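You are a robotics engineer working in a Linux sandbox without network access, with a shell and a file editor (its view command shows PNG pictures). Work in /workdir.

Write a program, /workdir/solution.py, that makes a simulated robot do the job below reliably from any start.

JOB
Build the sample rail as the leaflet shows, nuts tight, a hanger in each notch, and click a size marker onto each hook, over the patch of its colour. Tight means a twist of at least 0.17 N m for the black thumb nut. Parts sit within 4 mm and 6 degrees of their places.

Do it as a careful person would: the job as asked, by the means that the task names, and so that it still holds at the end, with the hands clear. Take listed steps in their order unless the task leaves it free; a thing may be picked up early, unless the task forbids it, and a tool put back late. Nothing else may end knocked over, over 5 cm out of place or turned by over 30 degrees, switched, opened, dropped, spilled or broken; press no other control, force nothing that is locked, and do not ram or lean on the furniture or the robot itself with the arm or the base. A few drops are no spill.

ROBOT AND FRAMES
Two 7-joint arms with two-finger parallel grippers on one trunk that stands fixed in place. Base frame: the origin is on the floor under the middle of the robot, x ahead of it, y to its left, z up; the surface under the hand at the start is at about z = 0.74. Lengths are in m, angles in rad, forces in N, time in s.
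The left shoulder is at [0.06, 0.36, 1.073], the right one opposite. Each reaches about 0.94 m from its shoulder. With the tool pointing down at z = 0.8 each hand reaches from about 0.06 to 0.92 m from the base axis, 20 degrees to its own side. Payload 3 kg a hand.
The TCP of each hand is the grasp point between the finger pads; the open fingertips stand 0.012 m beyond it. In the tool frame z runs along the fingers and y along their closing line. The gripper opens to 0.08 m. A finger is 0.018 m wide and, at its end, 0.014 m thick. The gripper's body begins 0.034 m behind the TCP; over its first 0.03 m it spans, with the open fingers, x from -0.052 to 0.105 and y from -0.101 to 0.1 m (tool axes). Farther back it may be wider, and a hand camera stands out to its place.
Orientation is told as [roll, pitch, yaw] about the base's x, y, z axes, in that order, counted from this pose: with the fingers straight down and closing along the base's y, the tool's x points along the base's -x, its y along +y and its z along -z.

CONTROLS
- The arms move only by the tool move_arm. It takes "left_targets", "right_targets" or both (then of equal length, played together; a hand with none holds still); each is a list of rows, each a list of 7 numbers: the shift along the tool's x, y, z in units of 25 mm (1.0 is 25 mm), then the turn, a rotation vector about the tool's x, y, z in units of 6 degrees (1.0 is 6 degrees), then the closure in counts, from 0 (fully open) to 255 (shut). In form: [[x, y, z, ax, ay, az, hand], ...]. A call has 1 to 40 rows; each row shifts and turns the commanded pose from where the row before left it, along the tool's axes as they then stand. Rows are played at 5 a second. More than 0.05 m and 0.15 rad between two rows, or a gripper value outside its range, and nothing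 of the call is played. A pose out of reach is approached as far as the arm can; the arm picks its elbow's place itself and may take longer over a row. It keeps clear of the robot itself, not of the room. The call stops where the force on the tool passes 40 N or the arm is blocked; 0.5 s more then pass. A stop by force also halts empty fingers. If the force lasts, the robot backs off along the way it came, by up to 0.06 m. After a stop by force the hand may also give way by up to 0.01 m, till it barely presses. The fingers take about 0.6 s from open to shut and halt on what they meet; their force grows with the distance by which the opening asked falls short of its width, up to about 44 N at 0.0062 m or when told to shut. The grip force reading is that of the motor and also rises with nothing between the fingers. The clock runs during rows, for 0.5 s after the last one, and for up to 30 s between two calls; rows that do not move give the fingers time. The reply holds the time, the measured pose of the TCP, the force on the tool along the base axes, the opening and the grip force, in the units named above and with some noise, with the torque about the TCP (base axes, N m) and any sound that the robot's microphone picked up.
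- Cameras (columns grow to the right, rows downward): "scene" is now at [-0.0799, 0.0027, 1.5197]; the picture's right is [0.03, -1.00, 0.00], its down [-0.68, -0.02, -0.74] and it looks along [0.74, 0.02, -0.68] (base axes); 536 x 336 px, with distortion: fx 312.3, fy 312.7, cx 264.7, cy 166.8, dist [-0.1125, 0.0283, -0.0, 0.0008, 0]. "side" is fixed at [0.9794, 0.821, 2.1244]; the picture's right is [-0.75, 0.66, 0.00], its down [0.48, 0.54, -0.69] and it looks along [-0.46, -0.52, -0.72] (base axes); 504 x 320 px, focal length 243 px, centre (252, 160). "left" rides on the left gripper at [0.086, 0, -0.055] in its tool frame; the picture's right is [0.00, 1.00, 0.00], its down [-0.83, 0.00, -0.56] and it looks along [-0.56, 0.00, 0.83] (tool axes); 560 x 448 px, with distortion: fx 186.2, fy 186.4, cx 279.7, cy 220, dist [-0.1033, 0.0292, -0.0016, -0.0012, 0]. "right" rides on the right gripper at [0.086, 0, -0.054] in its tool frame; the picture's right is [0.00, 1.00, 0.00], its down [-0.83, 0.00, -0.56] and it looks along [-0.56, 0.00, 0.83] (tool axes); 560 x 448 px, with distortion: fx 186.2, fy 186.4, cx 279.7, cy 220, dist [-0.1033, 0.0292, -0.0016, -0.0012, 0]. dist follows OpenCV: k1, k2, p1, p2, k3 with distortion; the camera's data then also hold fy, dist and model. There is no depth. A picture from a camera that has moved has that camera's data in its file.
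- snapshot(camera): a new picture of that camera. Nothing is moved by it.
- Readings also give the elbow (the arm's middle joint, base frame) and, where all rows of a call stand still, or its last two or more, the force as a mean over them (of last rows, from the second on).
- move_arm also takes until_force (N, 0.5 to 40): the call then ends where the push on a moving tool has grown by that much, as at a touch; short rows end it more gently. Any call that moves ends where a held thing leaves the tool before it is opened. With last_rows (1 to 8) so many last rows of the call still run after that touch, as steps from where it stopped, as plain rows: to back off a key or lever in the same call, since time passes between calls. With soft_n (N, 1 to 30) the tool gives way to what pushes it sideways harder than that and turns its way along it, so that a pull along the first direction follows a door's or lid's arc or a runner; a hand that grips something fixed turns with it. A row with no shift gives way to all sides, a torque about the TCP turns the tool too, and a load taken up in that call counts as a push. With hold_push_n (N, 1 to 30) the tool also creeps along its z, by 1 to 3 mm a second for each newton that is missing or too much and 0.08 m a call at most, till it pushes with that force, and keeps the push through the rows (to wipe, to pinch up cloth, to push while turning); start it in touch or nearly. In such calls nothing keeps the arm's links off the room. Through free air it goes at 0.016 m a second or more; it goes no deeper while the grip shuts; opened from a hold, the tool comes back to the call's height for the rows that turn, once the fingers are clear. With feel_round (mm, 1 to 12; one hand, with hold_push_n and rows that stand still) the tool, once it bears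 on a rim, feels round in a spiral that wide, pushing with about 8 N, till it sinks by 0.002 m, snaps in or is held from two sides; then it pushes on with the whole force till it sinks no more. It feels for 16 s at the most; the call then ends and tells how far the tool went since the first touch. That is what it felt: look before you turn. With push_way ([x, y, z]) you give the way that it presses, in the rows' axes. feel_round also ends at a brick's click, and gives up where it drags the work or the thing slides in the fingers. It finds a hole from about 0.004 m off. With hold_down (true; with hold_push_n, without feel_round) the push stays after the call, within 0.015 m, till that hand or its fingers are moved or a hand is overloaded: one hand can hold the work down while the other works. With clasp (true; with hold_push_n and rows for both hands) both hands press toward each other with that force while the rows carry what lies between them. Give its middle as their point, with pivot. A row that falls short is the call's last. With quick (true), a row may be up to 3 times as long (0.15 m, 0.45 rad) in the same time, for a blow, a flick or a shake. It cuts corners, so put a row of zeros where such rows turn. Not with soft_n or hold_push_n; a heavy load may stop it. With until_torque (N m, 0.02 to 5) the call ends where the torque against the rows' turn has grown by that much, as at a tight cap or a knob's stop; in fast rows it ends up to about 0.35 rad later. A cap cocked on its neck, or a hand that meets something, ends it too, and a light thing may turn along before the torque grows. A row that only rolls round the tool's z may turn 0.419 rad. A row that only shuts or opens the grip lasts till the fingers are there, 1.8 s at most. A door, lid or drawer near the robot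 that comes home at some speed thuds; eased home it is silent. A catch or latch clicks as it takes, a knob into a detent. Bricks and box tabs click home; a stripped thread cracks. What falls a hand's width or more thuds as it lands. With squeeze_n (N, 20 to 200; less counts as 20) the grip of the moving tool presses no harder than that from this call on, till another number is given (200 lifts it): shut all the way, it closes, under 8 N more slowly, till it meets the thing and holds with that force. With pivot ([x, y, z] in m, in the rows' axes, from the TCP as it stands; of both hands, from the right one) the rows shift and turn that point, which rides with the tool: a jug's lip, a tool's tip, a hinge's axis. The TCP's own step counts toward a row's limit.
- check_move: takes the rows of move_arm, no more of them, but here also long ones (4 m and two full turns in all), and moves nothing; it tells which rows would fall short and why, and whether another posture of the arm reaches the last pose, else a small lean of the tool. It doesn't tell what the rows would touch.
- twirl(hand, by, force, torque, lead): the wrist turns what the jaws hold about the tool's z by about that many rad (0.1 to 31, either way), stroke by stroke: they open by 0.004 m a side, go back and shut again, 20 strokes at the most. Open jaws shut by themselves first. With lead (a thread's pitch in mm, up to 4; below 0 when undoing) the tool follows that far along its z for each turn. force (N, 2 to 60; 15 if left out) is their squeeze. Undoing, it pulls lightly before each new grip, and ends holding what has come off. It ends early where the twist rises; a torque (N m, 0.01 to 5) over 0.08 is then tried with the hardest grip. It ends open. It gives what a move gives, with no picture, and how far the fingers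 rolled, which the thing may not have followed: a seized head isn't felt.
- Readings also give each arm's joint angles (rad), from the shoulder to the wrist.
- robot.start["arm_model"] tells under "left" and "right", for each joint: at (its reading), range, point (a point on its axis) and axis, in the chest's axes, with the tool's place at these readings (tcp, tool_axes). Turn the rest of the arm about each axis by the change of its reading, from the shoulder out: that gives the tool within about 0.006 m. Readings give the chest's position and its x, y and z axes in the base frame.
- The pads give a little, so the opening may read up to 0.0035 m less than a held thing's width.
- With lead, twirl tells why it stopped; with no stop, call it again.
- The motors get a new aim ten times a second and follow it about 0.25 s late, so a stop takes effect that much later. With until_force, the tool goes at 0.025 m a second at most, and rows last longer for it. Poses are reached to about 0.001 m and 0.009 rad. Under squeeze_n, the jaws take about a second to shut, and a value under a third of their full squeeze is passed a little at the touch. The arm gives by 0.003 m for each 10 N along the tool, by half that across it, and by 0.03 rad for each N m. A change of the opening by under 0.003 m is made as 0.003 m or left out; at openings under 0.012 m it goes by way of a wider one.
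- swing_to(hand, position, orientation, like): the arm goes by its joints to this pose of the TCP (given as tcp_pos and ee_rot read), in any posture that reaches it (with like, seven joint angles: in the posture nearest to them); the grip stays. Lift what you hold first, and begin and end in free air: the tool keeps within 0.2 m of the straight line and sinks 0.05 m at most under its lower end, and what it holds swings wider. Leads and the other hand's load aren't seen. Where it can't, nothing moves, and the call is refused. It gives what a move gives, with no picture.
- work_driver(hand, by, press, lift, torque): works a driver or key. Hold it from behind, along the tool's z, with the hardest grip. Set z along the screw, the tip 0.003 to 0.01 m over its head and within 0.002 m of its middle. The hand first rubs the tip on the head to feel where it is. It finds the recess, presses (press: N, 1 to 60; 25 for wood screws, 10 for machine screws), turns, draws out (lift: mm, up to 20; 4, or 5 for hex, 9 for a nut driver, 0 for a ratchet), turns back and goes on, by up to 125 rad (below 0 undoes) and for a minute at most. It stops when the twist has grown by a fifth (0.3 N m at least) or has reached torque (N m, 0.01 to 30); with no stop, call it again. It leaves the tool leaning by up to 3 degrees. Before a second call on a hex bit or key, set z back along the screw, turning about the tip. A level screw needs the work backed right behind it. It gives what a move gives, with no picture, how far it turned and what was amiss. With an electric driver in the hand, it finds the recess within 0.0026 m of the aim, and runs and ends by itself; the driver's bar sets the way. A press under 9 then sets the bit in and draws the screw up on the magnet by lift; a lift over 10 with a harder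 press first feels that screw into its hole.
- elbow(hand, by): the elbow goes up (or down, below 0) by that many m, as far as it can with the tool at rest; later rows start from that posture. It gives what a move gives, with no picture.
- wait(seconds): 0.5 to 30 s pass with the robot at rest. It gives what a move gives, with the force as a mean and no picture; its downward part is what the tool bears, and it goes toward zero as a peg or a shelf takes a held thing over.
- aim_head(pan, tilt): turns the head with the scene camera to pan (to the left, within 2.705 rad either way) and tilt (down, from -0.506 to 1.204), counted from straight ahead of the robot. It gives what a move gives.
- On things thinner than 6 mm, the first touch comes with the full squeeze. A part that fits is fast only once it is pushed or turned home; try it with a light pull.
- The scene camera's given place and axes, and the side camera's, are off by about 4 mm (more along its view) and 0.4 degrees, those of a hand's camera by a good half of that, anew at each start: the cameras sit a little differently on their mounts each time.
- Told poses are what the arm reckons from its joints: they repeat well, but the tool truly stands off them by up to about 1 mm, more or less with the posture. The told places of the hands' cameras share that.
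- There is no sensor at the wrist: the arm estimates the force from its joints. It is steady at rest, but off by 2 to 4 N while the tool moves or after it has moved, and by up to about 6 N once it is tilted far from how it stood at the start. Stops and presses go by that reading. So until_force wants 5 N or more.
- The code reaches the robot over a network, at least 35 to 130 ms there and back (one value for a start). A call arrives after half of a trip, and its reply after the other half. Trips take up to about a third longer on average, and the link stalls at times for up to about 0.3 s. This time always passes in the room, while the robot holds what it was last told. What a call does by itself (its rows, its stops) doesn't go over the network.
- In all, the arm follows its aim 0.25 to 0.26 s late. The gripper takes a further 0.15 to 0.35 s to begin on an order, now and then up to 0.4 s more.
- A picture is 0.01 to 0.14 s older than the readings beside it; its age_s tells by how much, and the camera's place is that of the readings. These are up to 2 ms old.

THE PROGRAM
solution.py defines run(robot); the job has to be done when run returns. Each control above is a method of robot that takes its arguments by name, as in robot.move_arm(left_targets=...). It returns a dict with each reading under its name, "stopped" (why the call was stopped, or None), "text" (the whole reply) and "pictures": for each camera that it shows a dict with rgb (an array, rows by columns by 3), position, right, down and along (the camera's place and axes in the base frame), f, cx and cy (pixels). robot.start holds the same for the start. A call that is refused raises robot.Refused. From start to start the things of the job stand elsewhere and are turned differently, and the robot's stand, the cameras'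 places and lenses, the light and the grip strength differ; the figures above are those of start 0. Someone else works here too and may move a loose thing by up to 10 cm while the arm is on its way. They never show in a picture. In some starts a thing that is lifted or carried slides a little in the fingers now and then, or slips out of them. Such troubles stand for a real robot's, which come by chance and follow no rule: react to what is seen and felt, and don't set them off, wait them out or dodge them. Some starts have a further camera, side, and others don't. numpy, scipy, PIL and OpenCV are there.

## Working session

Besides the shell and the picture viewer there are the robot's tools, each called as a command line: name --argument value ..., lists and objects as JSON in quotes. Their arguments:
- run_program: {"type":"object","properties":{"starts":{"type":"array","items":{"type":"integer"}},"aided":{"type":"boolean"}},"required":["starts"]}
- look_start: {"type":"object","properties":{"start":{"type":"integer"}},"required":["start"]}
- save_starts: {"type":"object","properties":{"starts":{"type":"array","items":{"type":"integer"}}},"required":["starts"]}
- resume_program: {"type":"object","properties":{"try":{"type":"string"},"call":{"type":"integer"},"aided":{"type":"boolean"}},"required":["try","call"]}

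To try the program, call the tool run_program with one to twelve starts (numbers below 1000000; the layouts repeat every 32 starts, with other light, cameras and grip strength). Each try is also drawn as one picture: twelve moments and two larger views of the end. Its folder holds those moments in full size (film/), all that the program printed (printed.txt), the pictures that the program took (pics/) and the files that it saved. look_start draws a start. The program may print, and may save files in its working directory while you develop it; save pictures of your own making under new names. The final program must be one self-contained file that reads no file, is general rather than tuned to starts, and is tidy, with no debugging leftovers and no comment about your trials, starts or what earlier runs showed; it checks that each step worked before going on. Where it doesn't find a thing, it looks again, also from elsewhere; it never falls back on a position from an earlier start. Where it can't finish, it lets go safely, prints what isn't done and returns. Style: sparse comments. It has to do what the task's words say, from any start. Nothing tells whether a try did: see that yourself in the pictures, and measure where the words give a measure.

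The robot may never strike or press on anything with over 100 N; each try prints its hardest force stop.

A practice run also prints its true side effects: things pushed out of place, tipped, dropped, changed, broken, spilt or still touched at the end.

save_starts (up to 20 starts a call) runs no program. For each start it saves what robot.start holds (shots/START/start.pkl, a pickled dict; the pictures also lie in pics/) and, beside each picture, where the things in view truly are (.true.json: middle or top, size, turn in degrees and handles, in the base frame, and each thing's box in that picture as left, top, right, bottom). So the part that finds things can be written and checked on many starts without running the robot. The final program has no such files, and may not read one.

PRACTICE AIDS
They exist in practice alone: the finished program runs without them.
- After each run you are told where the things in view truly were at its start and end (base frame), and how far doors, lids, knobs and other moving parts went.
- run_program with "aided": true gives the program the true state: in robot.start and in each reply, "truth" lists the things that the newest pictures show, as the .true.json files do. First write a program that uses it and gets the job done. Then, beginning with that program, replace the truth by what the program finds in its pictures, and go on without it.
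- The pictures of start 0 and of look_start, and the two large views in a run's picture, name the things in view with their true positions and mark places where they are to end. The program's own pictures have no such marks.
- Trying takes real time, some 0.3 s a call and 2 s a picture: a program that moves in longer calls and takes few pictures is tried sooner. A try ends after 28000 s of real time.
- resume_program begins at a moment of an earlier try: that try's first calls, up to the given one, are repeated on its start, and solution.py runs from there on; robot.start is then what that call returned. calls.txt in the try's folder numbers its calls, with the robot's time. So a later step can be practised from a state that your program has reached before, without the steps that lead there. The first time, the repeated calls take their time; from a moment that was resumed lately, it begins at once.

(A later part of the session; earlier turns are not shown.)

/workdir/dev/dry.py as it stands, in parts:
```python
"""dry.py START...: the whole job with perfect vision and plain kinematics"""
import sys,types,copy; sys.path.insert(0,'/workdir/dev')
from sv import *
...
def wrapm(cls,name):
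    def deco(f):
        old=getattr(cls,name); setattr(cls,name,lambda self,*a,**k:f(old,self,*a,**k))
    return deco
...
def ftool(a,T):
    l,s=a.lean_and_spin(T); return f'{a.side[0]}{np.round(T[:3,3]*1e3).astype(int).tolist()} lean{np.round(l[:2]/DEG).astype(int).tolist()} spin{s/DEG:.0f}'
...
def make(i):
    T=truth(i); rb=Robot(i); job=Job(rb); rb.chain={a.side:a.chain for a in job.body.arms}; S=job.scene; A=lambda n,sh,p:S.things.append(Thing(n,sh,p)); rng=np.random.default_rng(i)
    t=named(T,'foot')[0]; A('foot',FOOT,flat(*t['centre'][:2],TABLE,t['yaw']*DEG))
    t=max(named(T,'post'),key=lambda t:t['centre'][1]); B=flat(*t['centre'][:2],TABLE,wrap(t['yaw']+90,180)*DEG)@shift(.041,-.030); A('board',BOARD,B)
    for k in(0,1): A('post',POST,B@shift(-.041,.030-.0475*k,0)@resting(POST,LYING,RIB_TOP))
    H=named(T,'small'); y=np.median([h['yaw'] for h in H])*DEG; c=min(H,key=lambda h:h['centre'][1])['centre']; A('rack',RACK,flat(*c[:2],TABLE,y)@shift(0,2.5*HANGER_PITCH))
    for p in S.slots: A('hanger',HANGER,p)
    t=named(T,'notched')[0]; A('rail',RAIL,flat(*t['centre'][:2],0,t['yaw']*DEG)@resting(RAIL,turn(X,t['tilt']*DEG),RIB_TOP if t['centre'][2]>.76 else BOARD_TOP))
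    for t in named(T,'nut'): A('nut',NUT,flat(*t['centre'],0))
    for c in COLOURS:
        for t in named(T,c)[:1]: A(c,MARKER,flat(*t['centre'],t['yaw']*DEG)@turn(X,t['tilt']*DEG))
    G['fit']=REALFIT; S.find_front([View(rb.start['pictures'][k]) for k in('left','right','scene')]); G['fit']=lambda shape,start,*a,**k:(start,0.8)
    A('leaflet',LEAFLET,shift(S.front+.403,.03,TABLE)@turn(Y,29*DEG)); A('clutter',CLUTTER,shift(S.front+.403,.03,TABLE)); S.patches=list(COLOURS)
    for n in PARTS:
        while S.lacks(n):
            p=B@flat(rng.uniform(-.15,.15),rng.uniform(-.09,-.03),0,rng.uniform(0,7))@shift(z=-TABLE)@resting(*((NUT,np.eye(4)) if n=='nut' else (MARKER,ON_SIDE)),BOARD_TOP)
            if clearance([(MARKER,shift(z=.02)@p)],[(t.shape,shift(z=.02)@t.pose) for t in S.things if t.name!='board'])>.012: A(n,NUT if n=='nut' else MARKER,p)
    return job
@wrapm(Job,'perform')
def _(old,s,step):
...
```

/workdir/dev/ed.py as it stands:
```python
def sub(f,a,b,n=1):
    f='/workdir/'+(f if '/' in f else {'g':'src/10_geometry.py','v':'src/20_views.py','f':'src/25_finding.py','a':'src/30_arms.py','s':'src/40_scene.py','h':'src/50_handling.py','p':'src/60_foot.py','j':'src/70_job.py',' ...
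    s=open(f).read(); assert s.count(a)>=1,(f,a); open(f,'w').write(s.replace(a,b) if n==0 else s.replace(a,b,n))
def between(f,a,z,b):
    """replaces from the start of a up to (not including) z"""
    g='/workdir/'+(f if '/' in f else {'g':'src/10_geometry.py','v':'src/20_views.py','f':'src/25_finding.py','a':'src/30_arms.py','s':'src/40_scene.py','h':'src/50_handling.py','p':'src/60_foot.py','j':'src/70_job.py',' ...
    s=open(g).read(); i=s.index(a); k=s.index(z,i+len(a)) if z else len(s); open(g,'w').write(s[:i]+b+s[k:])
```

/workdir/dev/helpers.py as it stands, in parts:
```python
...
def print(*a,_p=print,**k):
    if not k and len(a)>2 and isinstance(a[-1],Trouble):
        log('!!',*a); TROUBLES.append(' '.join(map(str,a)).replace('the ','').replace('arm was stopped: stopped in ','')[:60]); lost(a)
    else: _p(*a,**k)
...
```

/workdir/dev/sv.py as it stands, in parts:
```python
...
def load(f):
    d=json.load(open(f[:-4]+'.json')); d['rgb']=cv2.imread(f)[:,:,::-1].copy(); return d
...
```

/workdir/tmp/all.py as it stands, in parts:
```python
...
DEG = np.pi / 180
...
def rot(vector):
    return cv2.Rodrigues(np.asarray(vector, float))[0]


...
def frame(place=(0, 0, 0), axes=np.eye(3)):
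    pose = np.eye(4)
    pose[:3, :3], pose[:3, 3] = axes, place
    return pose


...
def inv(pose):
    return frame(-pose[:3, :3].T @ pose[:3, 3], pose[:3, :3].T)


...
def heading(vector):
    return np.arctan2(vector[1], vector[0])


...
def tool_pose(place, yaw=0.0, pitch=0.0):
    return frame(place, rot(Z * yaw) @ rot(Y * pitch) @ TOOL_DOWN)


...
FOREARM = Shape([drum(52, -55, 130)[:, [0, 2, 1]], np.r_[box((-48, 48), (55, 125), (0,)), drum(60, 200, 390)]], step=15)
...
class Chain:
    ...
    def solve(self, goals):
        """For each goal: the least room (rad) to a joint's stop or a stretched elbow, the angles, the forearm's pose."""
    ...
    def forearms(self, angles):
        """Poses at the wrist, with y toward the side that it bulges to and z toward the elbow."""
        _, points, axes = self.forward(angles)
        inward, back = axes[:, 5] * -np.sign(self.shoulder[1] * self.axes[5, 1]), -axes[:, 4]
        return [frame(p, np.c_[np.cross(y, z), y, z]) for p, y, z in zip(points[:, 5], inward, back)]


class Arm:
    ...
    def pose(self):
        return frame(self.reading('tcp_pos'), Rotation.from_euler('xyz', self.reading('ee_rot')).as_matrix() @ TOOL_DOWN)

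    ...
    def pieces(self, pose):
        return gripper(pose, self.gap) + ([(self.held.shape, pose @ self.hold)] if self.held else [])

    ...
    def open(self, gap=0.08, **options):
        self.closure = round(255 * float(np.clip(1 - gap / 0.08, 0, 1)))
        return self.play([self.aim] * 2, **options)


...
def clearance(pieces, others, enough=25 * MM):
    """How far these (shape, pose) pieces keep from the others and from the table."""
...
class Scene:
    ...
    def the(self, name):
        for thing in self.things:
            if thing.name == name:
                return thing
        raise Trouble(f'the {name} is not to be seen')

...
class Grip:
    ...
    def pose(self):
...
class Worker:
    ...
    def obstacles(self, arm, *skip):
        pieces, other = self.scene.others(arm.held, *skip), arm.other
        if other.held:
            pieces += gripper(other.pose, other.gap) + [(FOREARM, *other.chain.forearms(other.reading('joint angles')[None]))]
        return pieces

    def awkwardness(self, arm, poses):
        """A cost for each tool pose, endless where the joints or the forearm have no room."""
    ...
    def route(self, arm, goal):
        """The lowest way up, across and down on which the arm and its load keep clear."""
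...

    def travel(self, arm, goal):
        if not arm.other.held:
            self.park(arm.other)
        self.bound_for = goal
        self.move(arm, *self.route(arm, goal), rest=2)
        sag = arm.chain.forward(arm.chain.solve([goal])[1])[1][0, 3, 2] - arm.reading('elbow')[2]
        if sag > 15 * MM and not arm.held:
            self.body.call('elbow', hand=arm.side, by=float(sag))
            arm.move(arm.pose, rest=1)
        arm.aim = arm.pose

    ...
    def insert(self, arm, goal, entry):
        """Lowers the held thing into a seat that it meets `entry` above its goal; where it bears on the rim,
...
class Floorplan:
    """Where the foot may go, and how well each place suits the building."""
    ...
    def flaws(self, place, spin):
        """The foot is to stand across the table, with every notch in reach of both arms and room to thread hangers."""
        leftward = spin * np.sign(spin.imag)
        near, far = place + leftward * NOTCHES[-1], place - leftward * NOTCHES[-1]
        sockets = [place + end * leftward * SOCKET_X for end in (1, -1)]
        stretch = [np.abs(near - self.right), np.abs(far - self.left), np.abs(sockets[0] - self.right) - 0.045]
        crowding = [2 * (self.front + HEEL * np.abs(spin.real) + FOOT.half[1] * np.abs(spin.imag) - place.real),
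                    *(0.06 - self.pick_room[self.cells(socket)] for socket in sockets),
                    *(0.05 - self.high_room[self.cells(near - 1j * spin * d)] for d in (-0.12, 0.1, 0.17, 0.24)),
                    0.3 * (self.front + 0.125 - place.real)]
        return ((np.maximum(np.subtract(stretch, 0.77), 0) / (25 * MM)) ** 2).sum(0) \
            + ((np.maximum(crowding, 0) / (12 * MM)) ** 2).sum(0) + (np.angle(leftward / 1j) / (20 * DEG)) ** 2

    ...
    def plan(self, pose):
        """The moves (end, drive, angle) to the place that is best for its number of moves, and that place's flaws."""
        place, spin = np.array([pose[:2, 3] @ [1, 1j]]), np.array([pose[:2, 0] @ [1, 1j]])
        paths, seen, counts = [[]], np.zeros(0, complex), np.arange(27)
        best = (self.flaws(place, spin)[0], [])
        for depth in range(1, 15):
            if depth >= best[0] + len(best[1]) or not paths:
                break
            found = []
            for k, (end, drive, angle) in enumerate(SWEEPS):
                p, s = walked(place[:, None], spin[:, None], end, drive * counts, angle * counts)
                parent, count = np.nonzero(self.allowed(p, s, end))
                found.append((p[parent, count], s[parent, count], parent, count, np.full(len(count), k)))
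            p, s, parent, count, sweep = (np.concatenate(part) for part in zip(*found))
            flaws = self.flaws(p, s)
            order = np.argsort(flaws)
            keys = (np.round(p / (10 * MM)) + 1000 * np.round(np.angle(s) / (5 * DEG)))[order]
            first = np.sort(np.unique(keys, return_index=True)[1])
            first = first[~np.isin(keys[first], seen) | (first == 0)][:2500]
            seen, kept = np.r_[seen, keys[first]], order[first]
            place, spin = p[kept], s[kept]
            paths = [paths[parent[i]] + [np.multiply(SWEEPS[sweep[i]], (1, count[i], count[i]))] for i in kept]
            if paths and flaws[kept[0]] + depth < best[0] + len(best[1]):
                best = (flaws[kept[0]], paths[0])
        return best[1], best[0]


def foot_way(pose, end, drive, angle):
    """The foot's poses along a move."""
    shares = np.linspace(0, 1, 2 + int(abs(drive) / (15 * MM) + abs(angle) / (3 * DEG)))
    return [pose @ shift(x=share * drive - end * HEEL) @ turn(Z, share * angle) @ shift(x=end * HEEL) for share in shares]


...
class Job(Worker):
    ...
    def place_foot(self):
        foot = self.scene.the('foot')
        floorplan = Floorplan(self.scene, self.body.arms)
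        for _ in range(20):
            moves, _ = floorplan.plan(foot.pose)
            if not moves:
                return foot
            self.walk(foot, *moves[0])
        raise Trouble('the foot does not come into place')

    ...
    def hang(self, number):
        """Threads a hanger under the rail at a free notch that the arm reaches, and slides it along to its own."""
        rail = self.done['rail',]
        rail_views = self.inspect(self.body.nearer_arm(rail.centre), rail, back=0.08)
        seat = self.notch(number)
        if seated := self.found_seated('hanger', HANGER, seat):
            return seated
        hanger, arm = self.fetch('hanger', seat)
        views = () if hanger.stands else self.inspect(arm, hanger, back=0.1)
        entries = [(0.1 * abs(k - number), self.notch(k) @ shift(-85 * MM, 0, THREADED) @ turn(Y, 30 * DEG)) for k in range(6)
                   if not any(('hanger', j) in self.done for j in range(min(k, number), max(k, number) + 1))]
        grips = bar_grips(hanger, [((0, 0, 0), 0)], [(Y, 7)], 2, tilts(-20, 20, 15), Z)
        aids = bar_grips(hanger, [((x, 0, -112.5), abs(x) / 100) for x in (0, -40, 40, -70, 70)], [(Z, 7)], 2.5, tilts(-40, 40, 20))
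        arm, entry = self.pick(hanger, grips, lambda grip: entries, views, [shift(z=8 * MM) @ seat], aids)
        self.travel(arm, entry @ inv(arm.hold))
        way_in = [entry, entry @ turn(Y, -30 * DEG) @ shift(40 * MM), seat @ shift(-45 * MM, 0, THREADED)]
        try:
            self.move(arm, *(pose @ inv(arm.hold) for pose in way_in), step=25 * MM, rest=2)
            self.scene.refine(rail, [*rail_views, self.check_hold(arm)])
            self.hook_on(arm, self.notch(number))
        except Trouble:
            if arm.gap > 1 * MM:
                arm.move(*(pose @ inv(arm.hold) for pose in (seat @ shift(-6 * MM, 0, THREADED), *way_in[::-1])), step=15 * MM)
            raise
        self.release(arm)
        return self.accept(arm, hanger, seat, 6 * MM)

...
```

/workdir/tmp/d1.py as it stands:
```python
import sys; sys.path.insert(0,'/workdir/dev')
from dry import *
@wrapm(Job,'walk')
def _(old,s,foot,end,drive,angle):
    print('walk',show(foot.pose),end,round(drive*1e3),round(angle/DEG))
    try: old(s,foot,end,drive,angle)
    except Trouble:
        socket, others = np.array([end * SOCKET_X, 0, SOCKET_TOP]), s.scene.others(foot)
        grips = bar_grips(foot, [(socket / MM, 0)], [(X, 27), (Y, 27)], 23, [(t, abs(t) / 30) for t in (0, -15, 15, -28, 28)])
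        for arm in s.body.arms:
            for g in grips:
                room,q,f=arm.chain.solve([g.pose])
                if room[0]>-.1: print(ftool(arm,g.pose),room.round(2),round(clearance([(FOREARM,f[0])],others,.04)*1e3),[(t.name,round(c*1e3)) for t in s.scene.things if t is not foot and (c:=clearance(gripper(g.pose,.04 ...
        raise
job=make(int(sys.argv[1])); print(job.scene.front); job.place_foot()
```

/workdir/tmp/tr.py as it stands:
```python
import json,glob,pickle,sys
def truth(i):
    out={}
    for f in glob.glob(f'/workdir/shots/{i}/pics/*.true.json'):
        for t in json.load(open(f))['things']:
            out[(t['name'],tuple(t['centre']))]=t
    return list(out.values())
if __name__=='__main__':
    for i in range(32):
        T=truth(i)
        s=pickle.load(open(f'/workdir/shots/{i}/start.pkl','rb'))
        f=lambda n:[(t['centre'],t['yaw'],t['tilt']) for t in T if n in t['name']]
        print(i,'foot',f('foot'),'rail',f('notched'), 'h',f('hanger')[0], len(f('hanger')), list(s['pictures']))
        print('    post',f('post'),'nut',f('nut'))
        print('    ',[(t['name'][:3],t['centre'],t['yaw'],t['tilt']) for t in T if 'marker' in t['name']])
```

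```bash
cd /workdir && sed -i 's|if room\[0\]>-.1: print(ftool(arm,g.pose),|if room[0]>-.1: print(q.round(2),f[0][:3,1:].T.round(2).tolist(),[(t.name,round(c*1e3)) for t in s.scene.things if (c:=clearance([(FOREARM,f[0])],[(t.shape,t.pose)]))<.02],ftool(arm,g.pose),|' tmp/d1.py && python tmp/d1.py 5 2>&1 | sed -n 10,16p; python - <<'EOF'
import pickle,numpy as np
s=pickle.load(open('/workdir/shots/0/start.pkl','rb'))
for h in('left','right'):
    m=s['arm_model'][h]; print(h); [print(k,np.round(v,3).tolist()) for k,v in m.items() if k in('at','range','point','axis','tcp')]
EOF
```

```text
[[ 0.15  1.16  0.04  1.08  0.12  0.67 -0.54]] [[-0.09, -0.99, 0.13], [0.77, -0.15, -0.62], [0.72, 0.24, 0.95]] [('foot', -78), ('board', -78), ('post', -78), ('post', -78), ('rack', -78), ('hanger', -78), ('hanger', -78), ('hanger', -78), ('hanger', -78), ('hanger', -78), ('hanger', -78), ('rail', -78), ('nut', -78), ('nut', -78), ('yellow', -78), ('orange', -78), ('red', -78), ('purple', -78), ('leaflet', -78), ('clutter', -78), ('blue', -78), ('green', -78)] l[855, 209, 770] lean[-9, -12] spin-35 [0.57] -78 []
[[ 0.07  1.1   0.15  1.28  0.28  0.34 -0.74]] [[0.07, -0.95, 0.32], [0.67, -0.19, -0.72], [0.69, 0.25, 0.92]] [('foot', -138), ('board', -138), ('post', -138), ('post', -138), ('rack', -138), ('hanger', -138), ('hanger', -138), ('hanger', -138), ('hanger', -138), ('hanger', -138), ('hanger', -138), ('rail', -138), ('nut', -138), ('nut', -138), ('yellow', -138), ('orange', -138), ('red', -138), ('purple', -138), ('leaflet', -138), ('clutter', -138), ('blue', -138), ('green', -138)] l[855, 209, 771] lean[-16, -23] spin-35 [0.63] -138 [('hanger', 5)]
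[[ 0.15  1.16  0.04  1.08  0.12  0.67 -3.68]] [[-0.09, -0.99, 0.13], [0.77, -0.15, -0.62], [0.72, 0.24, 0.95]] [('foot', -78), ('board', -78), ('post', -78), ('post', -78), ('rack', -78), ('hanger', -78), ('hanger', -78), ('hanger', -78), ('hanger', -78), ('hanger', -78), ('hanger', -78), ('rail', -78), ('nut', -78), ('nut', -78), ('yellow', -78), ('orange', -78), ('red', -78), ('purple', -78), ('leaflet', -78), ('clutter', -78), ('blue', -78), ('green', -78)] l[855, 209, 770] lean[-9, -12] spin-215 [-0.03] -78 []
[[ 0.26  1.29 -0.06  0.8  -0.23  0.97  1.33]] [[-0.34, -0.91, -0.25], [0.85, -0.18, -0.49], [0.74, 0.2, 0.96]] [('foot', -18), ('board', -18), ('post', -18), ('post', -18), ('rack', -18), ('hanger', -18), ('hanger', -18), ('hanger', -18), ('hanger', -18), ('hanger', -18), ('hanger', -18), ('rail', -18), ('nut', -18), ('nut', -18), ('yellow', -18), ('orange', -18), ('red', -18), ('purple', -18), ('leaflet', -18), ('clutter', -18), ('blue', -18), ('green', -18)] l[855, 209, 770] lean[12, -9] spin55 [0.3] -18 []
[[ 0.33  1.24 -0.13  0.93 -0.45  0.87  1.54]] [[-0.48, -0.74, -0.47], [0.81, -0.17, -0.56], [0.73, 0.18, 0.95]] [('foot', -54), ('board', -54), ('post', -54), ('post', -54), ('rack', -54), ('hanger', -54), ('hanger', -54), ('hanger', -54), ('hanger', -54), ('hanger', -54), ('hanger', -54), ('rail', -54), ('nut', -54), ('nut', -54), ('yellow', -54), ('orange', -54), ('red', -54), ('purple', -54), ('leaflet', -54), ('clutter', -54), ('blue', -54), ('green', -54)] l[855, 209, 771] lean[23, -16] spin55 [0.43] -54 []
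[[ 0.26  1.29 -0.06  0.8  -0.23  0.97 -1.82]] [[-0.34, -0.91, -0.25], [0.85, -0.18, -0.49], [0.74, 0.2, 0.96]] [('foot', -18), ('board', -18), ('post', -18), ('post', -18), ('rack', -18), ('hanger', -18), ('hanger', -18), ('hanger', -18), ('hanger', -18), ('hanger', -18), ('hanger', -18), ('rail', -18), ('nut', -18), ('nut', -18), ('yellow', -18), ('orange', -18), ('red', -18), ('purple', -18), ('leaflet', -18), ('clutter', -18), ('blue', -18), ('green', -18)] l[855, 209, 770] lean[12, -9] spin-125 [0.3] -18 []
[[ 0.33  1.24 -0.13  0.93 -0.46  0.87 -1.6 ]] [[-0.48, -0.74, -0.47], [0.81, -0.17, -0.56], [0.73, 0.18, 0.95]] [('foot', -54), ('board', -54), ('post', -54), ('post', -54), ('rack', -54), ('hanger', -54), ('hanger', -54), ('hanger', -54), ('hanger', -54), ('hanger', -54), ('hanger', -54), ('rail', -54), ('nut', -54), ('nut', -54), ('yellow', -54), ('orange', -54), ('red', -54), ('purple', -54), ('leaflet', -54), ('clutter', -54), ('blue', -54), ('green', -54)] l[855, 209, 771] lean[23, -16] spin-125 [0.43] -54 []
left
at [0.197, -0.228, 0.132, 2.316, 0.034, 1.053, 0.308]
range [[-2.862, 2.862], [-1.728, 1.728], [-2.862, 2.862], [0.105, 3.037], [-2.862, 2.862], [-0.576, 3.124], [-3.648, 2.077]]
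point [[0.06, 0.36, 0.0], [0.06, 0.36, 0.0], [-0.01, 0.374, 0.308], [0.066, 0.348, 0.326], [0.422, 0.231, 0.208], [0.422, 0.231, 0.208], [0.505, 0.205, 0.101]]
axis [[0.0, 0.0, -1.0], [0.196, 0.981, 0.0], [0.222, -0.044, -0.974], [0.32, 0.947, 0.03], [-0.828, 0.264, 0.496], [0.304, 0.953, 0.0], [0.0, -0.0, 1.0]]
tcp [0.505, 0.205, 0.001]
right
at [0.092, -0.108, 0.084, 2.165, 0.01, 1.084, 0.17]
range [[-2.862, 2.862], [-1.728, 1.728], [-2.862, 2.862], [0.105, 3.037], [-2.862, 2.862], [-0.576, 3.124], [-3.648, 2.077]]
point [[0.06, -0.36, 0.0], [0.06, -0.36, 0.0], [0.026, -0.363, 0.314], [0.107, -0.349, 0.323], [0.479, -0.284, 0.216], [0.479, -0.284, 0.216], [0.566, -0.269, 0.109]]
axis [[0.0, 0.0, 1.0], [-0.091, 0.996, 0.0], [-0.107, -0.01, 0.994], [-0.174, 0.985, -0.009], [0.871, 0.15, -0.468], [-0.17, 0.986, 0.0], [0.0, 0.0, -1.0]]
tcp [0.566, -0.269, 0.009]
```

```bash
cd /workdir && python - <<'EOF'
import sys; sys.path.insert(0,'/workdir/dev')
from ed import *
sub('a','''        inward, back = axes[:, 5] * -np.sign(self.shoulder[1] * self.axes[5, 1]), -axes[:, 4]
''','''        inward = axes[:, 5] * -np.sign(self.shoulder[1] * self.axes[5, 1])
        back = axes[:, 4] * np.sign(self.axes[4] @ (self.points[3] - self.points[4]))
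''')
EOF
timeout 560 python dev/dry.py v 5 2>&1 | tail -100 | cut -c1-200
```

```text
numpy/_core/fromnumeric.py:3860: RuntimeWarning: Mean of empty slice.
  return _methods._mean(a, axis=axis, dtype=dtype,
numpy/_core/_methods.py:144: RuntimeWarning: invalid value encountered in scalar divide
  ret = ret.dtype.type(ret / rcount)
== foot
== post 1
post 1 - a place is out of sight
== post 1
post 1 - a place is out of sight
== post 1
post 1 - a place is out of sight
== post 1
post 1 - a place is out of sight
== post 1
post 1 - a place is out of sight
== post 1
post 1 - a place is out of sight
== post 1
post 1 - a place is out of sight
== post 1
post 1 - a place is out of sight
5 left [('post', 1)] {'foot': 9} foot [0.66 0.09] -86 regrasp tops [] route cpunan t355 cpu24 []
```

```bash
cd /workdir && python - <<'EOF'
import sys; sys.path.insert(0,'/workdir/dev')
from ed import *
sub('dev/dry.py',"@wrapm(Job,'perform')","""@wrapm(Worker,'look_at')
def _(old,s,arm,point,turned,back=.055):
    try: return old(s,arm,point,turned,back)
    except Trouble:
        if V[0]:
            p=frame(point,rot(Z*heading(point-arm.chain.shoulder)))@tool_pose(Z*back,turned*DEG); room,q,f=arm.chain.solve([p])
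            print('  look',ftool(arm,p),room,q,s.awkwardness(arm,[p]),clearance(arm.pieces(p),s.obstacles(arm)),clearance([(FOREARM,f[0])],s.obstacles(arm)))
        raise
TRIES=G['TRIES']=3
@wrapm(Job,'perform')""")
EOF
timeout 560 python dev/dry.py v 5 2>&1 | grep -v Warn | tail -8 | cut -c1-200
```

```text
post 1 - a place is out of sight
== post 1
  look r[783, -182, 1585] lean[0, 0] spin49 [-44.5996] [[ 0.3294  0.4424 -0.1106  2.4199  0.0122 -1.639  -0.6089]] [inf] 0.025 0.025
post 1 - a place is out of sight
== post 1
  look r[783, -182, 1585] lean[0, 0] spin49 [-44.5996] [[ 0.3294  0.4424 -0.1106  2.4199  0.0122 -1.639  -0.6089]] [inf] 0.025 0.025
post 1 - a place is out of sight
5 left [('post', 1)] {'foot': 9} foot [0.66 0.09] -86 regrasp tops [] route cpunan t233 cpu20 []
```

```bash
cd /workdir && sed -i 's|B@shift(-.041,.030-.0475\*k,0)@resting|B@shift(-.041,.030-.0475*k,-TABLE)@resting|' dev/dry.py && timeout 560 python dev/dry.py v 5 2>&1 | grep -v "Warn\|^  re" | tail -100 | cut -c1-200
```

```text
== foot
== post 1
  picked post [0. 1. 0.] tilt-10 r[818, -187, 796] lean[-2, -10] spin-9 -> r[653, 237, 895] lean[100, 6] spin94 cpu0.3
  carry top945 cpu0.1
== post 2
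  picked post [0. 1. 0.] tilt10 r[811, -234, 796] lean[2, 10] spin-9 -> r[671, -58, 895] lean[80, 5] spin94 cpu0.2
  carry top945 cpu0.2
== rail
  picked rail [0. 1. 0.] tilt10 r[776, -132, 798] lean[2, 10] spin-9 -> r[664, 55, 926] lean[-10, -1] spin94 cpu0.2
  carry top978 cpu0.2
== nut 1
  picked nut [-0.5  0.9  0. ] tilt-30 r[894, -194, 790] lean[15, -26] spin30 -> r[653, 243, 946] lean[30, 0] spin90 cpu0.3
  carry top972 cpu0.2
== tight nut 1
== nut 2
  picked nut [-0.3  1.   0. ] tilt-15 r[882, -256, 789] lean[4, -14] spin15 -> r[671, -53, 945] lean[11, -11] spin45 cpu0.4
  carry top971 cpu0.2
== tight nut 2
== hanger 5
  picked hanger [0. 1. 0.] tilt0 l[776, 337, 899] lean[0, 0] spin-14 -> l[588, -10, 956] lean[-2, 30] spin4 cpu0.2
  carry top1139 cpu0.4
== hanger 4
  picked hanger [0. 1. 0.] tilt0 l[785, 372, 899] lean[0, 0] spin-14 -> l[586, 30, 956] lean[-2, 30] spin4 cpu0.2
  carry top1139 cpu0.3
== hanger 3
  picked hanger [0. 1. 0.] tilt0 l[793, 407, 899] lean[0, 0] spin-14 -> l[583, 70, 956] lean[-2, 30] spin4 cpu0.2
  carry top1139 cpu0.4
== hanger 2
  picked hanger [0. 1. 0.] tilt0 l[802, 442, 899] lean[0, 0] spin-14 -> l[581, 110, 956] lean[-2, 30] spin4 cpu0.2
  carry top1139 cpu0.4
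== hanger 1
  picked hanger [0. 1. 0.] tilt0 l[811, 477, 899] lean[0, 0] spin-14 -> l[578, 150, 956] lean[-2, 30] spin4 cpu0.2
  carry top1139 cpu0.4
== hanger 0
  picked hanger [0. 1. 0.] tilt0 l[820, 512, 899] lean[0, 0] spin-14 -> l[576, 190, 956] lean[-2, 30] spin4 cpu0.2
  carry top1139 cpu0.4
== marker 5
  picked green [-1. -0. -0.] tilt40 r[944, -289, 790] lean[-3, -40] spin175 -> r[753, -240, 767] lean[27, 22] spin-50 cpu0.3
  carry top820 cpu0.1
  picked green [-1. -0. -0.] tilt-30 r[753, -241, 790] lean[-23, -19] spin-50 -> r[678, -115, 765] lean[28, 35] spin-38 cpu1.0
  carry top820 cpu0.1
  picked green [-0. -1. -0.] tilt-10 r[671, -110, 790] lean[8, -6] spin52 -> r[668, -5, 946] lean[1, -10] spin4 cpu0.3
  carry top981 cpu0.2
== marker 4
  picked blue [1. 0. 0.] tilt40 r[761, -299, 790] lean[39, 7] spin-79 -> r[778, -290, 766] lean[-24, -17] spin-54 cpu1.3
  carry top796 cpu0.0
  picked blue [0. 1. 0.] tilt0 r[782, -296, 788] lean[0, 0] spin36 -> r[666, 35, 944] lean[0, 0] spin4 cpu0.3
  carry top999 cpu0.3
== marker 3
  picked purple [-1. -0. -0.] tilt-20 r[714, -291, 789] lean[5, 19] spin166 -> r[753, -240, 767] lean[-35, -29] spin130 cpu1.2
  carry top797 cpu0.0
  picked purple [0. 1. 0.] tilt0 r[757, -245, 788] lean[0, 0] spin40 -> r[663, 75, 944] lean[0, 0] spin4 cpu0.3
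  carry top999 cpu0.2
== marker 2
  picked red [-1. -0. -0.] tilt-20 r[859, -324, 789] lean[-1, -20] spin-2 -> r[753, -165, 766] lean[48, 14] spin-74 cpu0.6
  carry top819 cpu0.1
  picked red [-0. -1. -0.] tilt-20 r[751, -158, 791] lean[5, -19] spin16 -> r[661, 115, 947] lean[1, -20] spin4 cpu0.3
  carry top1001 cpu0.2
== marker 1
  picked orange [1. 0. 0.] tilt40 r[637, -240, 790] lean[22, 34] spin-33 -> r[753, -265, 766] lean[-11, -28] spin-22 cpu1.2
  carry top820 cpu0.1
  picked orange [0. 1. 0.] tilt0 r[760, -268, 788] lean[0, 0] spin68 -> r[658, 155, 944] lean[0, 0] spin4 cpu0.3
  carry top999 cpu0.3
== marker 0
  picked yellow [-0. -0. -1.] tilt10 r[829, -308, 788] lean[-10, 2] spin79 -> r[728, -265, 765] lean[5, 1] spin-82 cpu0.8
  carry top795 cpu0.1
  picked yellow [-1. -0. -0.] tilt-30 r[728, -266, 790] lean[4, -30] spin8 -> r[728, -265, 765] lean[35, 28] spin-52 cpu0.8
  carry top795 cpu0.0
  picked yellow [-1. -0. -0.] tilt-10 r[723, -259, 790] lean[-8, -6] spin-52 -> r[656, 195, 946] lean[10, 1] spin94 cpu0.4
  carry top1000 cpu0.3
== review
5 left [] {'foot': 9, 'post': 2, 'rail': 1, 'nut': 2, 'hanger': 6, 'marker': 14} foot [0.66 0.09] -86 regrasp tops [0.82 0.82 0.8  0.8  0.82 0.82 0.8  0.79] route cpu0.2 t1012 cpu50 []
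```

```bash
cd /workdir && cat > tmp/d2.py <<'EOF'
import sys,warnings; warnings.simplefilter('ignore'); sys.path.insert(0,'/workdir/dev')
from dry import *
old=Floorplan.flaws
for i in map(int,sys.argv[1:]):
    job=make(i); S=job.scene; out=[]
    for w in(0,.5):
        Floorplan.flaws=lambda s,p,sp:old(s,p,sp)+(np.maximum(w*(s.front-(p-0.16j*sp).real),0)/.012)**2
        t0=time.process_time(); P=Floorplan(S,job.body.arms); F=S.the('foot').pose; mv,fl=P.plan(F)
        for m in mv: F=foot_way(F,*m)[-1]
        out.append(f'n{len(mv):2d} f{fl:4.1f} edge{(F[0,3]-S.front)*1e3:4.0f} y{F[1,3]*1e3:4.0f} yaw{heading(F[:3,0])/DEG:5.0f} {time.process_time()-t0:3.0f}s')
    print(f'{i:2d} {S.front:.3f} from{heading(S.the("foot").pose[:3,0])/DEG:5.0f} |',' | '.join(out),flush=True)
EOF
(timeout 560 python tmp/d2.py $(seq 0 15) > tmp/o1.txt 2>&1 &) ; timeout 560 python tmp/d2.py $(seq 16 31) > tmp/o2.txt 2>&1; sleep 20; cat tmp/o1.txt tmp/o2.txt
```

```text
 0 0.546 from  147 | n10 f 3.0 edge 148 y  59 yaw  119   1s | n10 f 3.0 edge 148 y  59 yaw  119   1s
 1 0.543 from  -15 | n 3 f 0.5 edge 109 y  43 yaw  -78   0s | n 5 f 0.9 edge 146 y  16 yaw  -88   1s
 2 0.596 from  -88 | n 1 f 1.6 edge  93 y  39 yaw  -78   0s | n 2 f 5.9 edge 115 y  12 yaw  -84   1s
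 3 0.587 from  147 | n 7 f 1.4 edge  92 y  25 yaw   87   1s | n 7 f 1.4 edge  92 y  25 yaw   87   1s
 4 0.545 from  164 | n 4 f 1.0 edge  93 y -50 yaw   98   0s | n 4 f 1.0 edge  93 y -50 yaw   98   0s
 5 0.593 from -167 | n10 f 7.2 edge  68 y  98 yaw  -86   2s | n11 f 8.2 edge 122 y  93 yaw  -65   1s
 6 0.543 from   52 | n 2 f 0.2 edge 112 y  47 yaw   97   0s | n 2 f 0.2 edge 112 y  47 yaw   97   0s
 7 0.548 from  103 | n 2 f 0.1 edge 120 y  24 yaw   96   0s | n 2 f 0.1 edge 120 y  24 yaw   96   0s
 8 0.547 from   38 | n 5 f 0.8 edge  94 y  43 yaw   84   1s | n 5 f 0.8 edge  94 y  43 yaw   84   1s
 9 0.547 from -177 | n 5 f 0.3 edge 110 y  45 yaw   99   1s | n 5 f 0.3 edge 110 y  45 yaw   99   1s
10 0.544 from -104 | n 1 f 0.6 edge 114 y -59 yaw  -94   0s | n 3 f 1.7 edge 132 y -17 yaw  -86   1s
11 0.545 from  -82 | n 2 f 0.9 edge  95 y -54 yaw  -86   0s | n 2 f 1.6 edge 147 y -59 yaw -110   0s
12 0.544 from -106 | n 1 f 1.0 edge 100 y  84 yaw  -78   0s | n 2 f 3.7 edge 120 y  79 yaw  -78   1s
13 0.550 from  125 | n 4 f 0.2 edge 118 y  26 yaw   97   0s | n 4 f 0.2 edge 118 y  26 yaw   97   0s
14 0.546 from  136 | n 3 f 0.5 edge 104 y -41 yaw   94   0s | n 3 f 0.5 edge 104 y -41 yaw   94   0s
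15 0.548 from  -60 | n 4 f 1.5 edge  99 y  91 yaw  -81   1s | n 5 f 3.0 edge 123 y  64 yaw  -77   1s
16 0.542 from  134 | n 2 f 0.3 edge 114 y -54 yaw   82   0s | n 2 f 0.3 edge 114 y -54 yaw   82   0s
17 0.548 from   -7 | n 4 f 1.6 edge  77 y -71 yaw  -88   1s | n 5 f 2.6 edge 139 y -80 yaw -108   1s
18 0.548 from -108 | n 1 f 0.3 edge 120 y  43 yaw  -80   0s | n 1 f 2.3 edge 130 y  44 yaw  -84   0s
19 0.543 from   57 | n 2 f 0.4 edge 106 y -54 yaw   82   0s | n 2 f 0.4 edge 106 y -54 yaw   82   0s
20 0.535 from  176 | n 6 f 1.6 edge  76 y  91 yaw  -90   1s | n 6 f 2.1 edge 139 y  91 yaw  116   2s
21 0.549 from  -58 | n 1 f 0.4 edge 111 y  16 yaw  -79   0s | n 2 f 1.4 edge 142 y  19 yaw  -90   0s
22 0.544 from  159 | n 5 f 3.6 edge  77 y 117 yaw   93   1s | n 5 f 3.6 edge  77 y 117 yaw   93   1s
23 0.545 from  167 | n 4 f 0.7 edge 101 y -45 yaw   97   0s | n 4 f 0.7 edge 101 y -45 yaw   97   0s
24 0.544 from   88 | n 2 f 0.0 edge 129 y -10 yaw   88   0s | n 2 f 0.0 edge 129 y -10 yaw   88   0s
25 0.547 from   86 | n 1 f 0.7 edge 101 y   9 yaw   86   0s | n 1 f 0.7 edge 101 y   9 yaw   86   0s
26 0.546 from  -44 | n 4 f 0.4 edge 114 y  -7 yaw  -79   0s | n 4 f 2.4 edge 134 y  -1 yaw  -72   1s
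27 0.542 from  146 | n 5 f 1.1 edge 117 y  35 yaw  108   1s | n 5 f 1.1 edge 117 y  35 yaw  108   1s
28 0.546 from  -39 | n 3 f 0.4 edge 117 y -51 yaw -102   0s | n 3 f 1.3 edge 136 y -42 yaw -102   1s
29 0.548 from  -66 | n 1 f 0.1 edge 113 y  21 yaw  -87   0s | n 1 f 2.4 edge 123 y  22 yaw  -84   0s
30 0.549 from  152 | n 5 f 0.4 edge 109 y  14 yaw  100   1s | n 5 f 0.4 edge 109 y  14 yaw  100   1s
31 0.546 from   73 | n 3 f 0.6 edge 101 y  52 yaw   87   0s | n 3 f 0.6 edge 101 y  52 yaw   87   0s
```

```bash
cd /workdir && sed -i 's|for w in(0,.5):|for w in(30,):|; s|+(np.maximum(w\*(s.front-(p-0.16j\*sp).real),0)/.012)\*\*2|+w*(sp.imag<0)|' tmp/d2.py && (timeout 560 python tmp/d2.py 1 2 5 10 11 12 > tmp/o1.txt 2>&1 &) ; timeout 560 python tmp/d2.py 15 17 18 21 26 28 29 > tmp/o2.txt 2>&1; sleep 3; cat tmp/o1.txt tmp/o2.txt; grep -h "DROP" runs/01[5-9]*/log.txt | cut -c1-190
```

```text
 1 0.543 from  -15 | n11 f 0.1 edge 118 y  31 yaw   94   2s
 2 0.596 from  -88 | n14 f 1.8 edge  90 y  42 yaw   97   2s
 5 0.593 from -167 | n14 f 7.3 edge  75 y  98 yaw   95   1s
10 0.544 from -104 | n12 f 0.3 edge 106 y -44 yaw   85   3s
11 0.545 from  -82 | n11 f 0.7 edge 100 y -34 yaw   99   2s
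12 0.544 from -106 | n11 f 1.5 edge 116 y  86 yaw  107   2s
15 0.548 from  -60 | n10 f 0.9 edge 104 y  77 yaw  105   2s
17 0.548 from   -7 | n11 f 0.6 edge 108 y -66 yaw   80   2s
18 0.548 from -108 | n12 f 0.9 edge  90 y  46 yaw   84   2s
21 0.549 from  -58 | n 9 f 0.7 edge  95 y  46 yaw   86   2s
26 0.546 from  -44 | n10 f 0.2 edge 113 y -12 yaw   96   1s
28 0.546 from  -39 | n10 f 0.4 edge 112 y -56 yaw   84   2s
29 0.548 from  -66 | n13 f 0.3 edge 108 y  43 yaw   92   2s
1115#452p104   DROP hanger from [746.1, 255.8, 862.8] [0.0, 0.0, -0.6] at [745.2, 255.5, 887.6] [0.1, -0.0, -0.4] truth [([745, 435, 812], -1.0, 0), ([745, 399, 812], -1.0, 0), ([744, 363, 8
278#165p42   DROP nut from [865.9, -333.1, 754.0] [0.0, -0.0, -0.0] at [865.9, -333.5, 779.6] [-0.1, -0.0, -0.0] truth [([866, -334, 754], -61.0, 0), ([830, -489, 748], 21.0, 21)]
1113#419p102   DROP hanger from [711.3, 432.4, 863.8] [0.1, -0.0, 2.8] at [711.2, 432.4, 888.8] [0.0, -0.0, 3.0] truth [([711, 468, 812], 3.0, 0), ([712, 432, 813], 3.0, 0), ([616, 96, 873],
595#234p60   DROP nut from [843.4, -391.3, 754.0] [-0.0, -0.0, 0.0] at [844.7, -390.7, 793.1] [0.2, 0.2, 0.1] truth [([628, 88, 929], -101.0, 0), ([875, -398, 754], 143.0, 180)]
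1465#763p191   DROP red from [625.4, -443.7, 756.0] [-90.0, 0.0, -179.9] at [675.2, -367.0, 932.4] [-49.0, 24.8, -130.3] truth [([783, -363, 756], 41.0, 90)]
1710#917p230   DROP purple from [620.1, -462.9, 758.0] [0.0, -0.0, 89.8] at [628.0, -356.5, 947.0] [0.5, 0.2, 115.3] truth [([624, -402, 758], 107.0, 0)]
1805#972p245   DROP blue from [895.3, -425.1, 756.0] [-90.0, 0.0, 121.4] at [647.6, -244.2, 929.7] [-90.3, -5.2, -136.1] truth []
```

```bash
cd /workdir && python - <<'EOF'
import sys; sys.path.insert(0,'/workdir/dev')
from ed import *
sub('p','''0.3 * (self.front + 0.125 - place.real)]''','''0.4 * (self.front + 0.13 - place.real), 0.5 * (self.front - (place - 0.24j * spin).real)]''')
sub('p','''"""The foot is to stand across the table, with every notch in reach of both arms and room to thread hangers."""''','''"""The foot is to stand across the table, with every notch in reach of both arms and room over the table
        to thread hangers."""''')
sub('p','for depth in range(1, 15):','for depth in range(1, 17):')
sub('j','for _ in range(20):\n            moves','for _ in range(25):\n            moves')
sub('j','''        self.travel(arm, entry @ inv(arm.hold))
        way_in''','''        self.travel(arm, entry @ inv(arm.hold), 0)
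        way_in''')
sub('h','def travel(self, arm, goal):','def travel(self, arm, goal, rest=2):')
sub('h','*self.route(arm, goal), rest=2)','*self.route(arm, goal), rest=rest)')
EOF
sed -i 's/^import sys,types,copy;/import sys,types,copy,warnings; warnings.simplefilter("ignore");/' dev/dry.py
(python dev/dry.py $(seq 0 15) > tmp/o1.txt 2>&1 &) ; (python dev/dry.py $(seq 16 31) > tmp/o2.txt 2>&1 &); sleep 570; cat tmp/o1.txt tmp/o2.txt | sed "s/'post': 2, 'rail': 1, 'nut': 2, 'hanger': 6, //" | cut -c1-220
```

```text
0 left [] {'foot': 11, 'marker': 12} foot [0.69 0.06] 119 regrasp tops [0.8  0.79 0.82 0.82 0.79 0.8 ] route cpu0.2 t1009 cpu45 ['unreach left [ 0.782 -0.006  0.957] -3.21']
1 left [] {'foot': 2, 'marker': 9} foot [0.7  0.07] -50 regrasp tops [0.82 0.81 0.8 ] route cpu0.3 t737 cpu32 ['unreach right [ 0.794 -0.044  0.989] -1.07']
2 left [] {'foot': 14, 'marker': 11} foot [0.7  0.04] 100 regrasp tops [0.8  0.79 0.8  0.79 0.79] route cpu0.2 t1038 cpu60 ['unreach left [ 0.759 -0.049  0.957] -3.42']
3 left [] {'foot': 7, 'marker': 13} foot [0.69 0.02] 98 regrasp tops [0.8  0.81 0.79 0.8  0.79 0.8  0.8 ] route cpu0.2 t979 cpu40 ['unreach left [ 0.748 -0.07   0.957] -3.62']
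4 left [] {'foot': 5, 'marker': 13} foot [ 0.66 -0.05] 84 regrasp tops [0.82 0.8  0.82 0.8  0.82 0.82 0.79] route cpu0.2 t981 cpu40 ['unreach left [ 0.692 -0.156  0.957] -5.26']
marker 0 - there is no clear way for the right arm
marker 2 - there is no clear way for the right arm
marker 5 - there is no clear way for the right arm
marker 5 - there is no clear way for the right arm
5 left [] {'foot': 15, 'marker': 14} foot [0.7 0.1] 109 regrasp tops [0.94 0.91 0.82 0.82 0.82 0.8  0.82 0.8 ] route cpu0.2 t1316 cpu80 ['unreach right [ 0.774 -0.103  0.851] -0.55']
6 left [] {'foot': 2, 'marker': 12} foot [0.67 0.04] 97 regrasp tops [0.79 0.79 0.8  0.79 0.8  0.8 ] route cpu0.2 t840 cpu32 []
marker 1 - no grip on the orange will do
marker 1 - no grip on the orange will do
marker 1 - no grip on the orange will do
7 left [('marker', 1)] {'foot': 2, 'marker': 1} foot [0.67 0.02] 96 regrasp tops [] route cpu0.3 t559 cpu19 []
marker 3 - no grip on the purple will do
marker 3 - no grip on the purple will do
marker 3 - no grip on the purple will do
8 left [('marker', 3)] {'foot': 6, 'marker': 7} foot [0.67 0.03] 97 regrasp tops [0.82 0.81 0.81 0.82] route cpu0.2 t809 cpu33 []
marker 1 - no grip on the orange will do
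marker 1 - no grip on the orange will do
marker 1 - no grip on the orange will do
9 left [('marker', 1)] {'foot': 5, 'marker': 2} foot [0.67 0.04] 102 regrasp tops [0.82] route cpu0.2 t626 cpu25 []
marker 1 - no grip on the orange will do
marker 1 - no grip on the orange will do
marker 1 - no grip on the orange will do
10 left [('marker', 1)] {'foot': 2, 'marker': 12} foot [ 0.71 -0.07] -125 regrasp tops [0.8  0.8  0.82 0.8  0.8  0.8  0.8  0.8 ] route cpu0.1 t863 cpu44 []
marker 2 - no grip on the red will do
marker 2 - no grip on the red will do
marker 2 - no grip on the red will do
11 left [('marker', 2)] {'foot': 2, 'marker': 5} foot [ 0.71 -0.07] -124 regrasp tops [0.82 0.8 ] route cpu0.2 t678 cpu35 []
post 1 - no grip on the post will do
post 1 - no grip on the post will do
post 1 - no grip on the post will do
12 left [('post', 1)] {'foot': 5} foot [0.71 0.1 ] -47 regrasp tops [] route cpunan t196 cpu19 []
post 2 - there is no clear way for the right arm
marker 1 - no grip on the orange will do
marker 1 - no grip on the orange will do
marker 1 - no grip on the orange will do
13 left [('marker', 1)] {'foot': 4, 'post': 3, 'rail': 1, 'nut': 2, 'hanger': 6, 'marker': 1} foot [0.67 0.03] 97 regrasp tops [] route cpu0.2 t636 cpu24 []
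marker 3 - no grip on the purple will do
marker 3 - no grip on the purple will do
marker 3 - no grip on the purple will do
14 left [('marker', 3)] {'foot': 3, 'marker': 7} foot [ 0.65 -0.04] 94 regrasp tops [0.8  0.79 0.79 0.8 ] route cpu0.2 t784 cpu32 ['unreach left [ 0.702 -0.138  0.957] -4.07']
marker 1 - no grip on the orange will do
marker 1 - no grip on the orange will do
marker 1 - no grip on the orange will do
16 left [('marker', 1)] {'foot': 2, 'marker': 2} foot [ 0.66 -0.05] 82 regrasp tops [0.82] route cpu0.3 t632 cpu22 ['unreach left [ 0.686 -0.159  0.957] -4.40']
marker 2 - no grip on the red will do
marker 2 - no grip on the red will do
marker 2 - no grip on the red will do
17 left [('marker', 2)] {'foot': 9, 'marker': 3} foot [ 0.66 -0.06] 77 regrasp tops [0.82] route cpu0.3 t770 cpu34 ['unreach left [ 0.679 -0.172  0.957] -5.37']
marker 3 - no grip on the purple will do
marker 3 - no grip on the purple will do
marker 3 - no grip on the purple will do
18 left [('marker', 3)] {'foot': 2, 'marker': 6} foot [0.71 0.07] -55 regrasp tops [0.82 0.79 0.82 0.82] route cpu0.2 t664 cpu30 ['unreach right [0.668 0.135 0.902] -0.42', 'unreach right [0.668 0.135 0.902] -0.42', 'unr
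19 left [] {'foot': 2, 'marker': 11} foot [ 0.66 -0.06] 78 regrasp tops [0.82 0.79 0.79 0.82 0.8 ] route cpu0.2 t862 cpu34 ['unreach left [ 0.683 -0.163  0.957] -4.43']
20 left [] {'foot': 6, 'marker': 11} foot [0.67 0.09] 117 regrasp tops [0.82 0.82 0.82 0.82 0.8 ] route cpu0.2 t875 cpu38 ['unreach right [ 0.767 -0.098  0.913] -1.38']
21 left [] {'foot': 2, 'marker': 13} foot [0.71 0.07] -55 regrasp tops [0.82 0.82 0.82 0.82 0.79 0.82 0.8 ] route cpu0.2 t832 cpu40 ['unreach right [0.662 0.138 0.902] -0.43', 'unreach right [0.662 0.138 0.902] -0.43', '
post 2 - no grip on the post will do
post 2 - no grip on the post will do
post 2 - no grip on the post will do
22 left [('post', 2)] {'foot': 4, 'post': 1} foot [0.71 0.11] 135 regrasp tops [] route cpu0.2 t199 cpu14 []
23 left [] {'foot': 4, 'marker': 9} foot [ 0.65 -0.05] 97 regrasp tops [0.82 0.8  0.8 ] route cpu0.2 t835 cpu32 ['unreach left [ 0.703 -0.139  0.957] -4.46']
marker 1 - no grip on the orange will do
marker 1 - no grip on the orange will do
marker 1 - no grip on the orange will do
24 left [('marker', 1)] {'foot': 2, 'marker': 3} foot [ 0.67 -0.01] 88 regrasp tops [0.8  0.82] route cpu0.3 t658 cpu24 ['unreach left [ 0.714 -0.112  0.957] -2.08']
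marker 1 - no grip on the orange will do
marker 1 - no grip on the orange will do
marker 1 - no grip on the orange will do
25 left [('marker', 1)] {'foot': 1, 'marker': 3} foot [0.65 0.01] 86 regrasp tops [0.81 0.82] route cpu0.3 t595 cpu22 []
post 2 - there is no clear way for the right arm
marker 0 - no grip on the yellow will do
marker 0 - no grip on the yellow will do
marker 0 - no grip on the yellow will do
26 left [('marker', 0)] {'foot': 10, 'post': 3, 'rail': 1, 'nut': 2, 'hanger': 6} foot [ 0.66 -0.01] 96 regrasp tops [] route cpu0.3 t785 cpu35 ['unreach left [ 0.717 -0.103  0.957] -0.92']
nut 2 - no grip on the nut will do
nut 2 - no grip on the nut will do
nut 2 - no grip on the nut will do
27 left [('nut', 2)] {'foot': 5, 'post': 2, 'rail': 1, 'nut': 1} foot [0.66 0.04] 107 regrasp tops [] route cpu0.2 t345 cpu15 []
28 left [] {'foot': 10, 'marker': 14} foot [ 0.66 -0.05] 83 regrasp tops [0.8  0.82 0.85 0.82 0.79 0.8  0.8  0.8 ] route cpu0.2 t1094 cpu57 ['unreach left [ 0.695 -0.156  0.957] -5.77']
29 left [] {'foot': 3, 'marker': 9} foot [0.71 0.07] -56 regrasp tops [0.82 0.82 0.8 ] route cpu0.3 t751 cpu36 ['unreach right [ 0.797 -0.055  0.989] -0.60']
marker 4 - no grip on the blue will do
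marker 4 - no grip on the blue will do
marker 4 - no grip on the blue will do
30 left [('marker', 4)] {'foot': 5, 'marker': 6} foot [0.66 0.02] 103 regrasp tops [0.82 0.8 ] route cpu0.2 t763 cpu32 []
31 left [] {'foot': 4, 'marker': 15} foot [0.67 0.02] 94 regrasp tops [0.82 0.79 0.8  0.81 0.82 0.8  0.82 0.8  0.8 ] route cpu0.2 t941 cpu43 []
```

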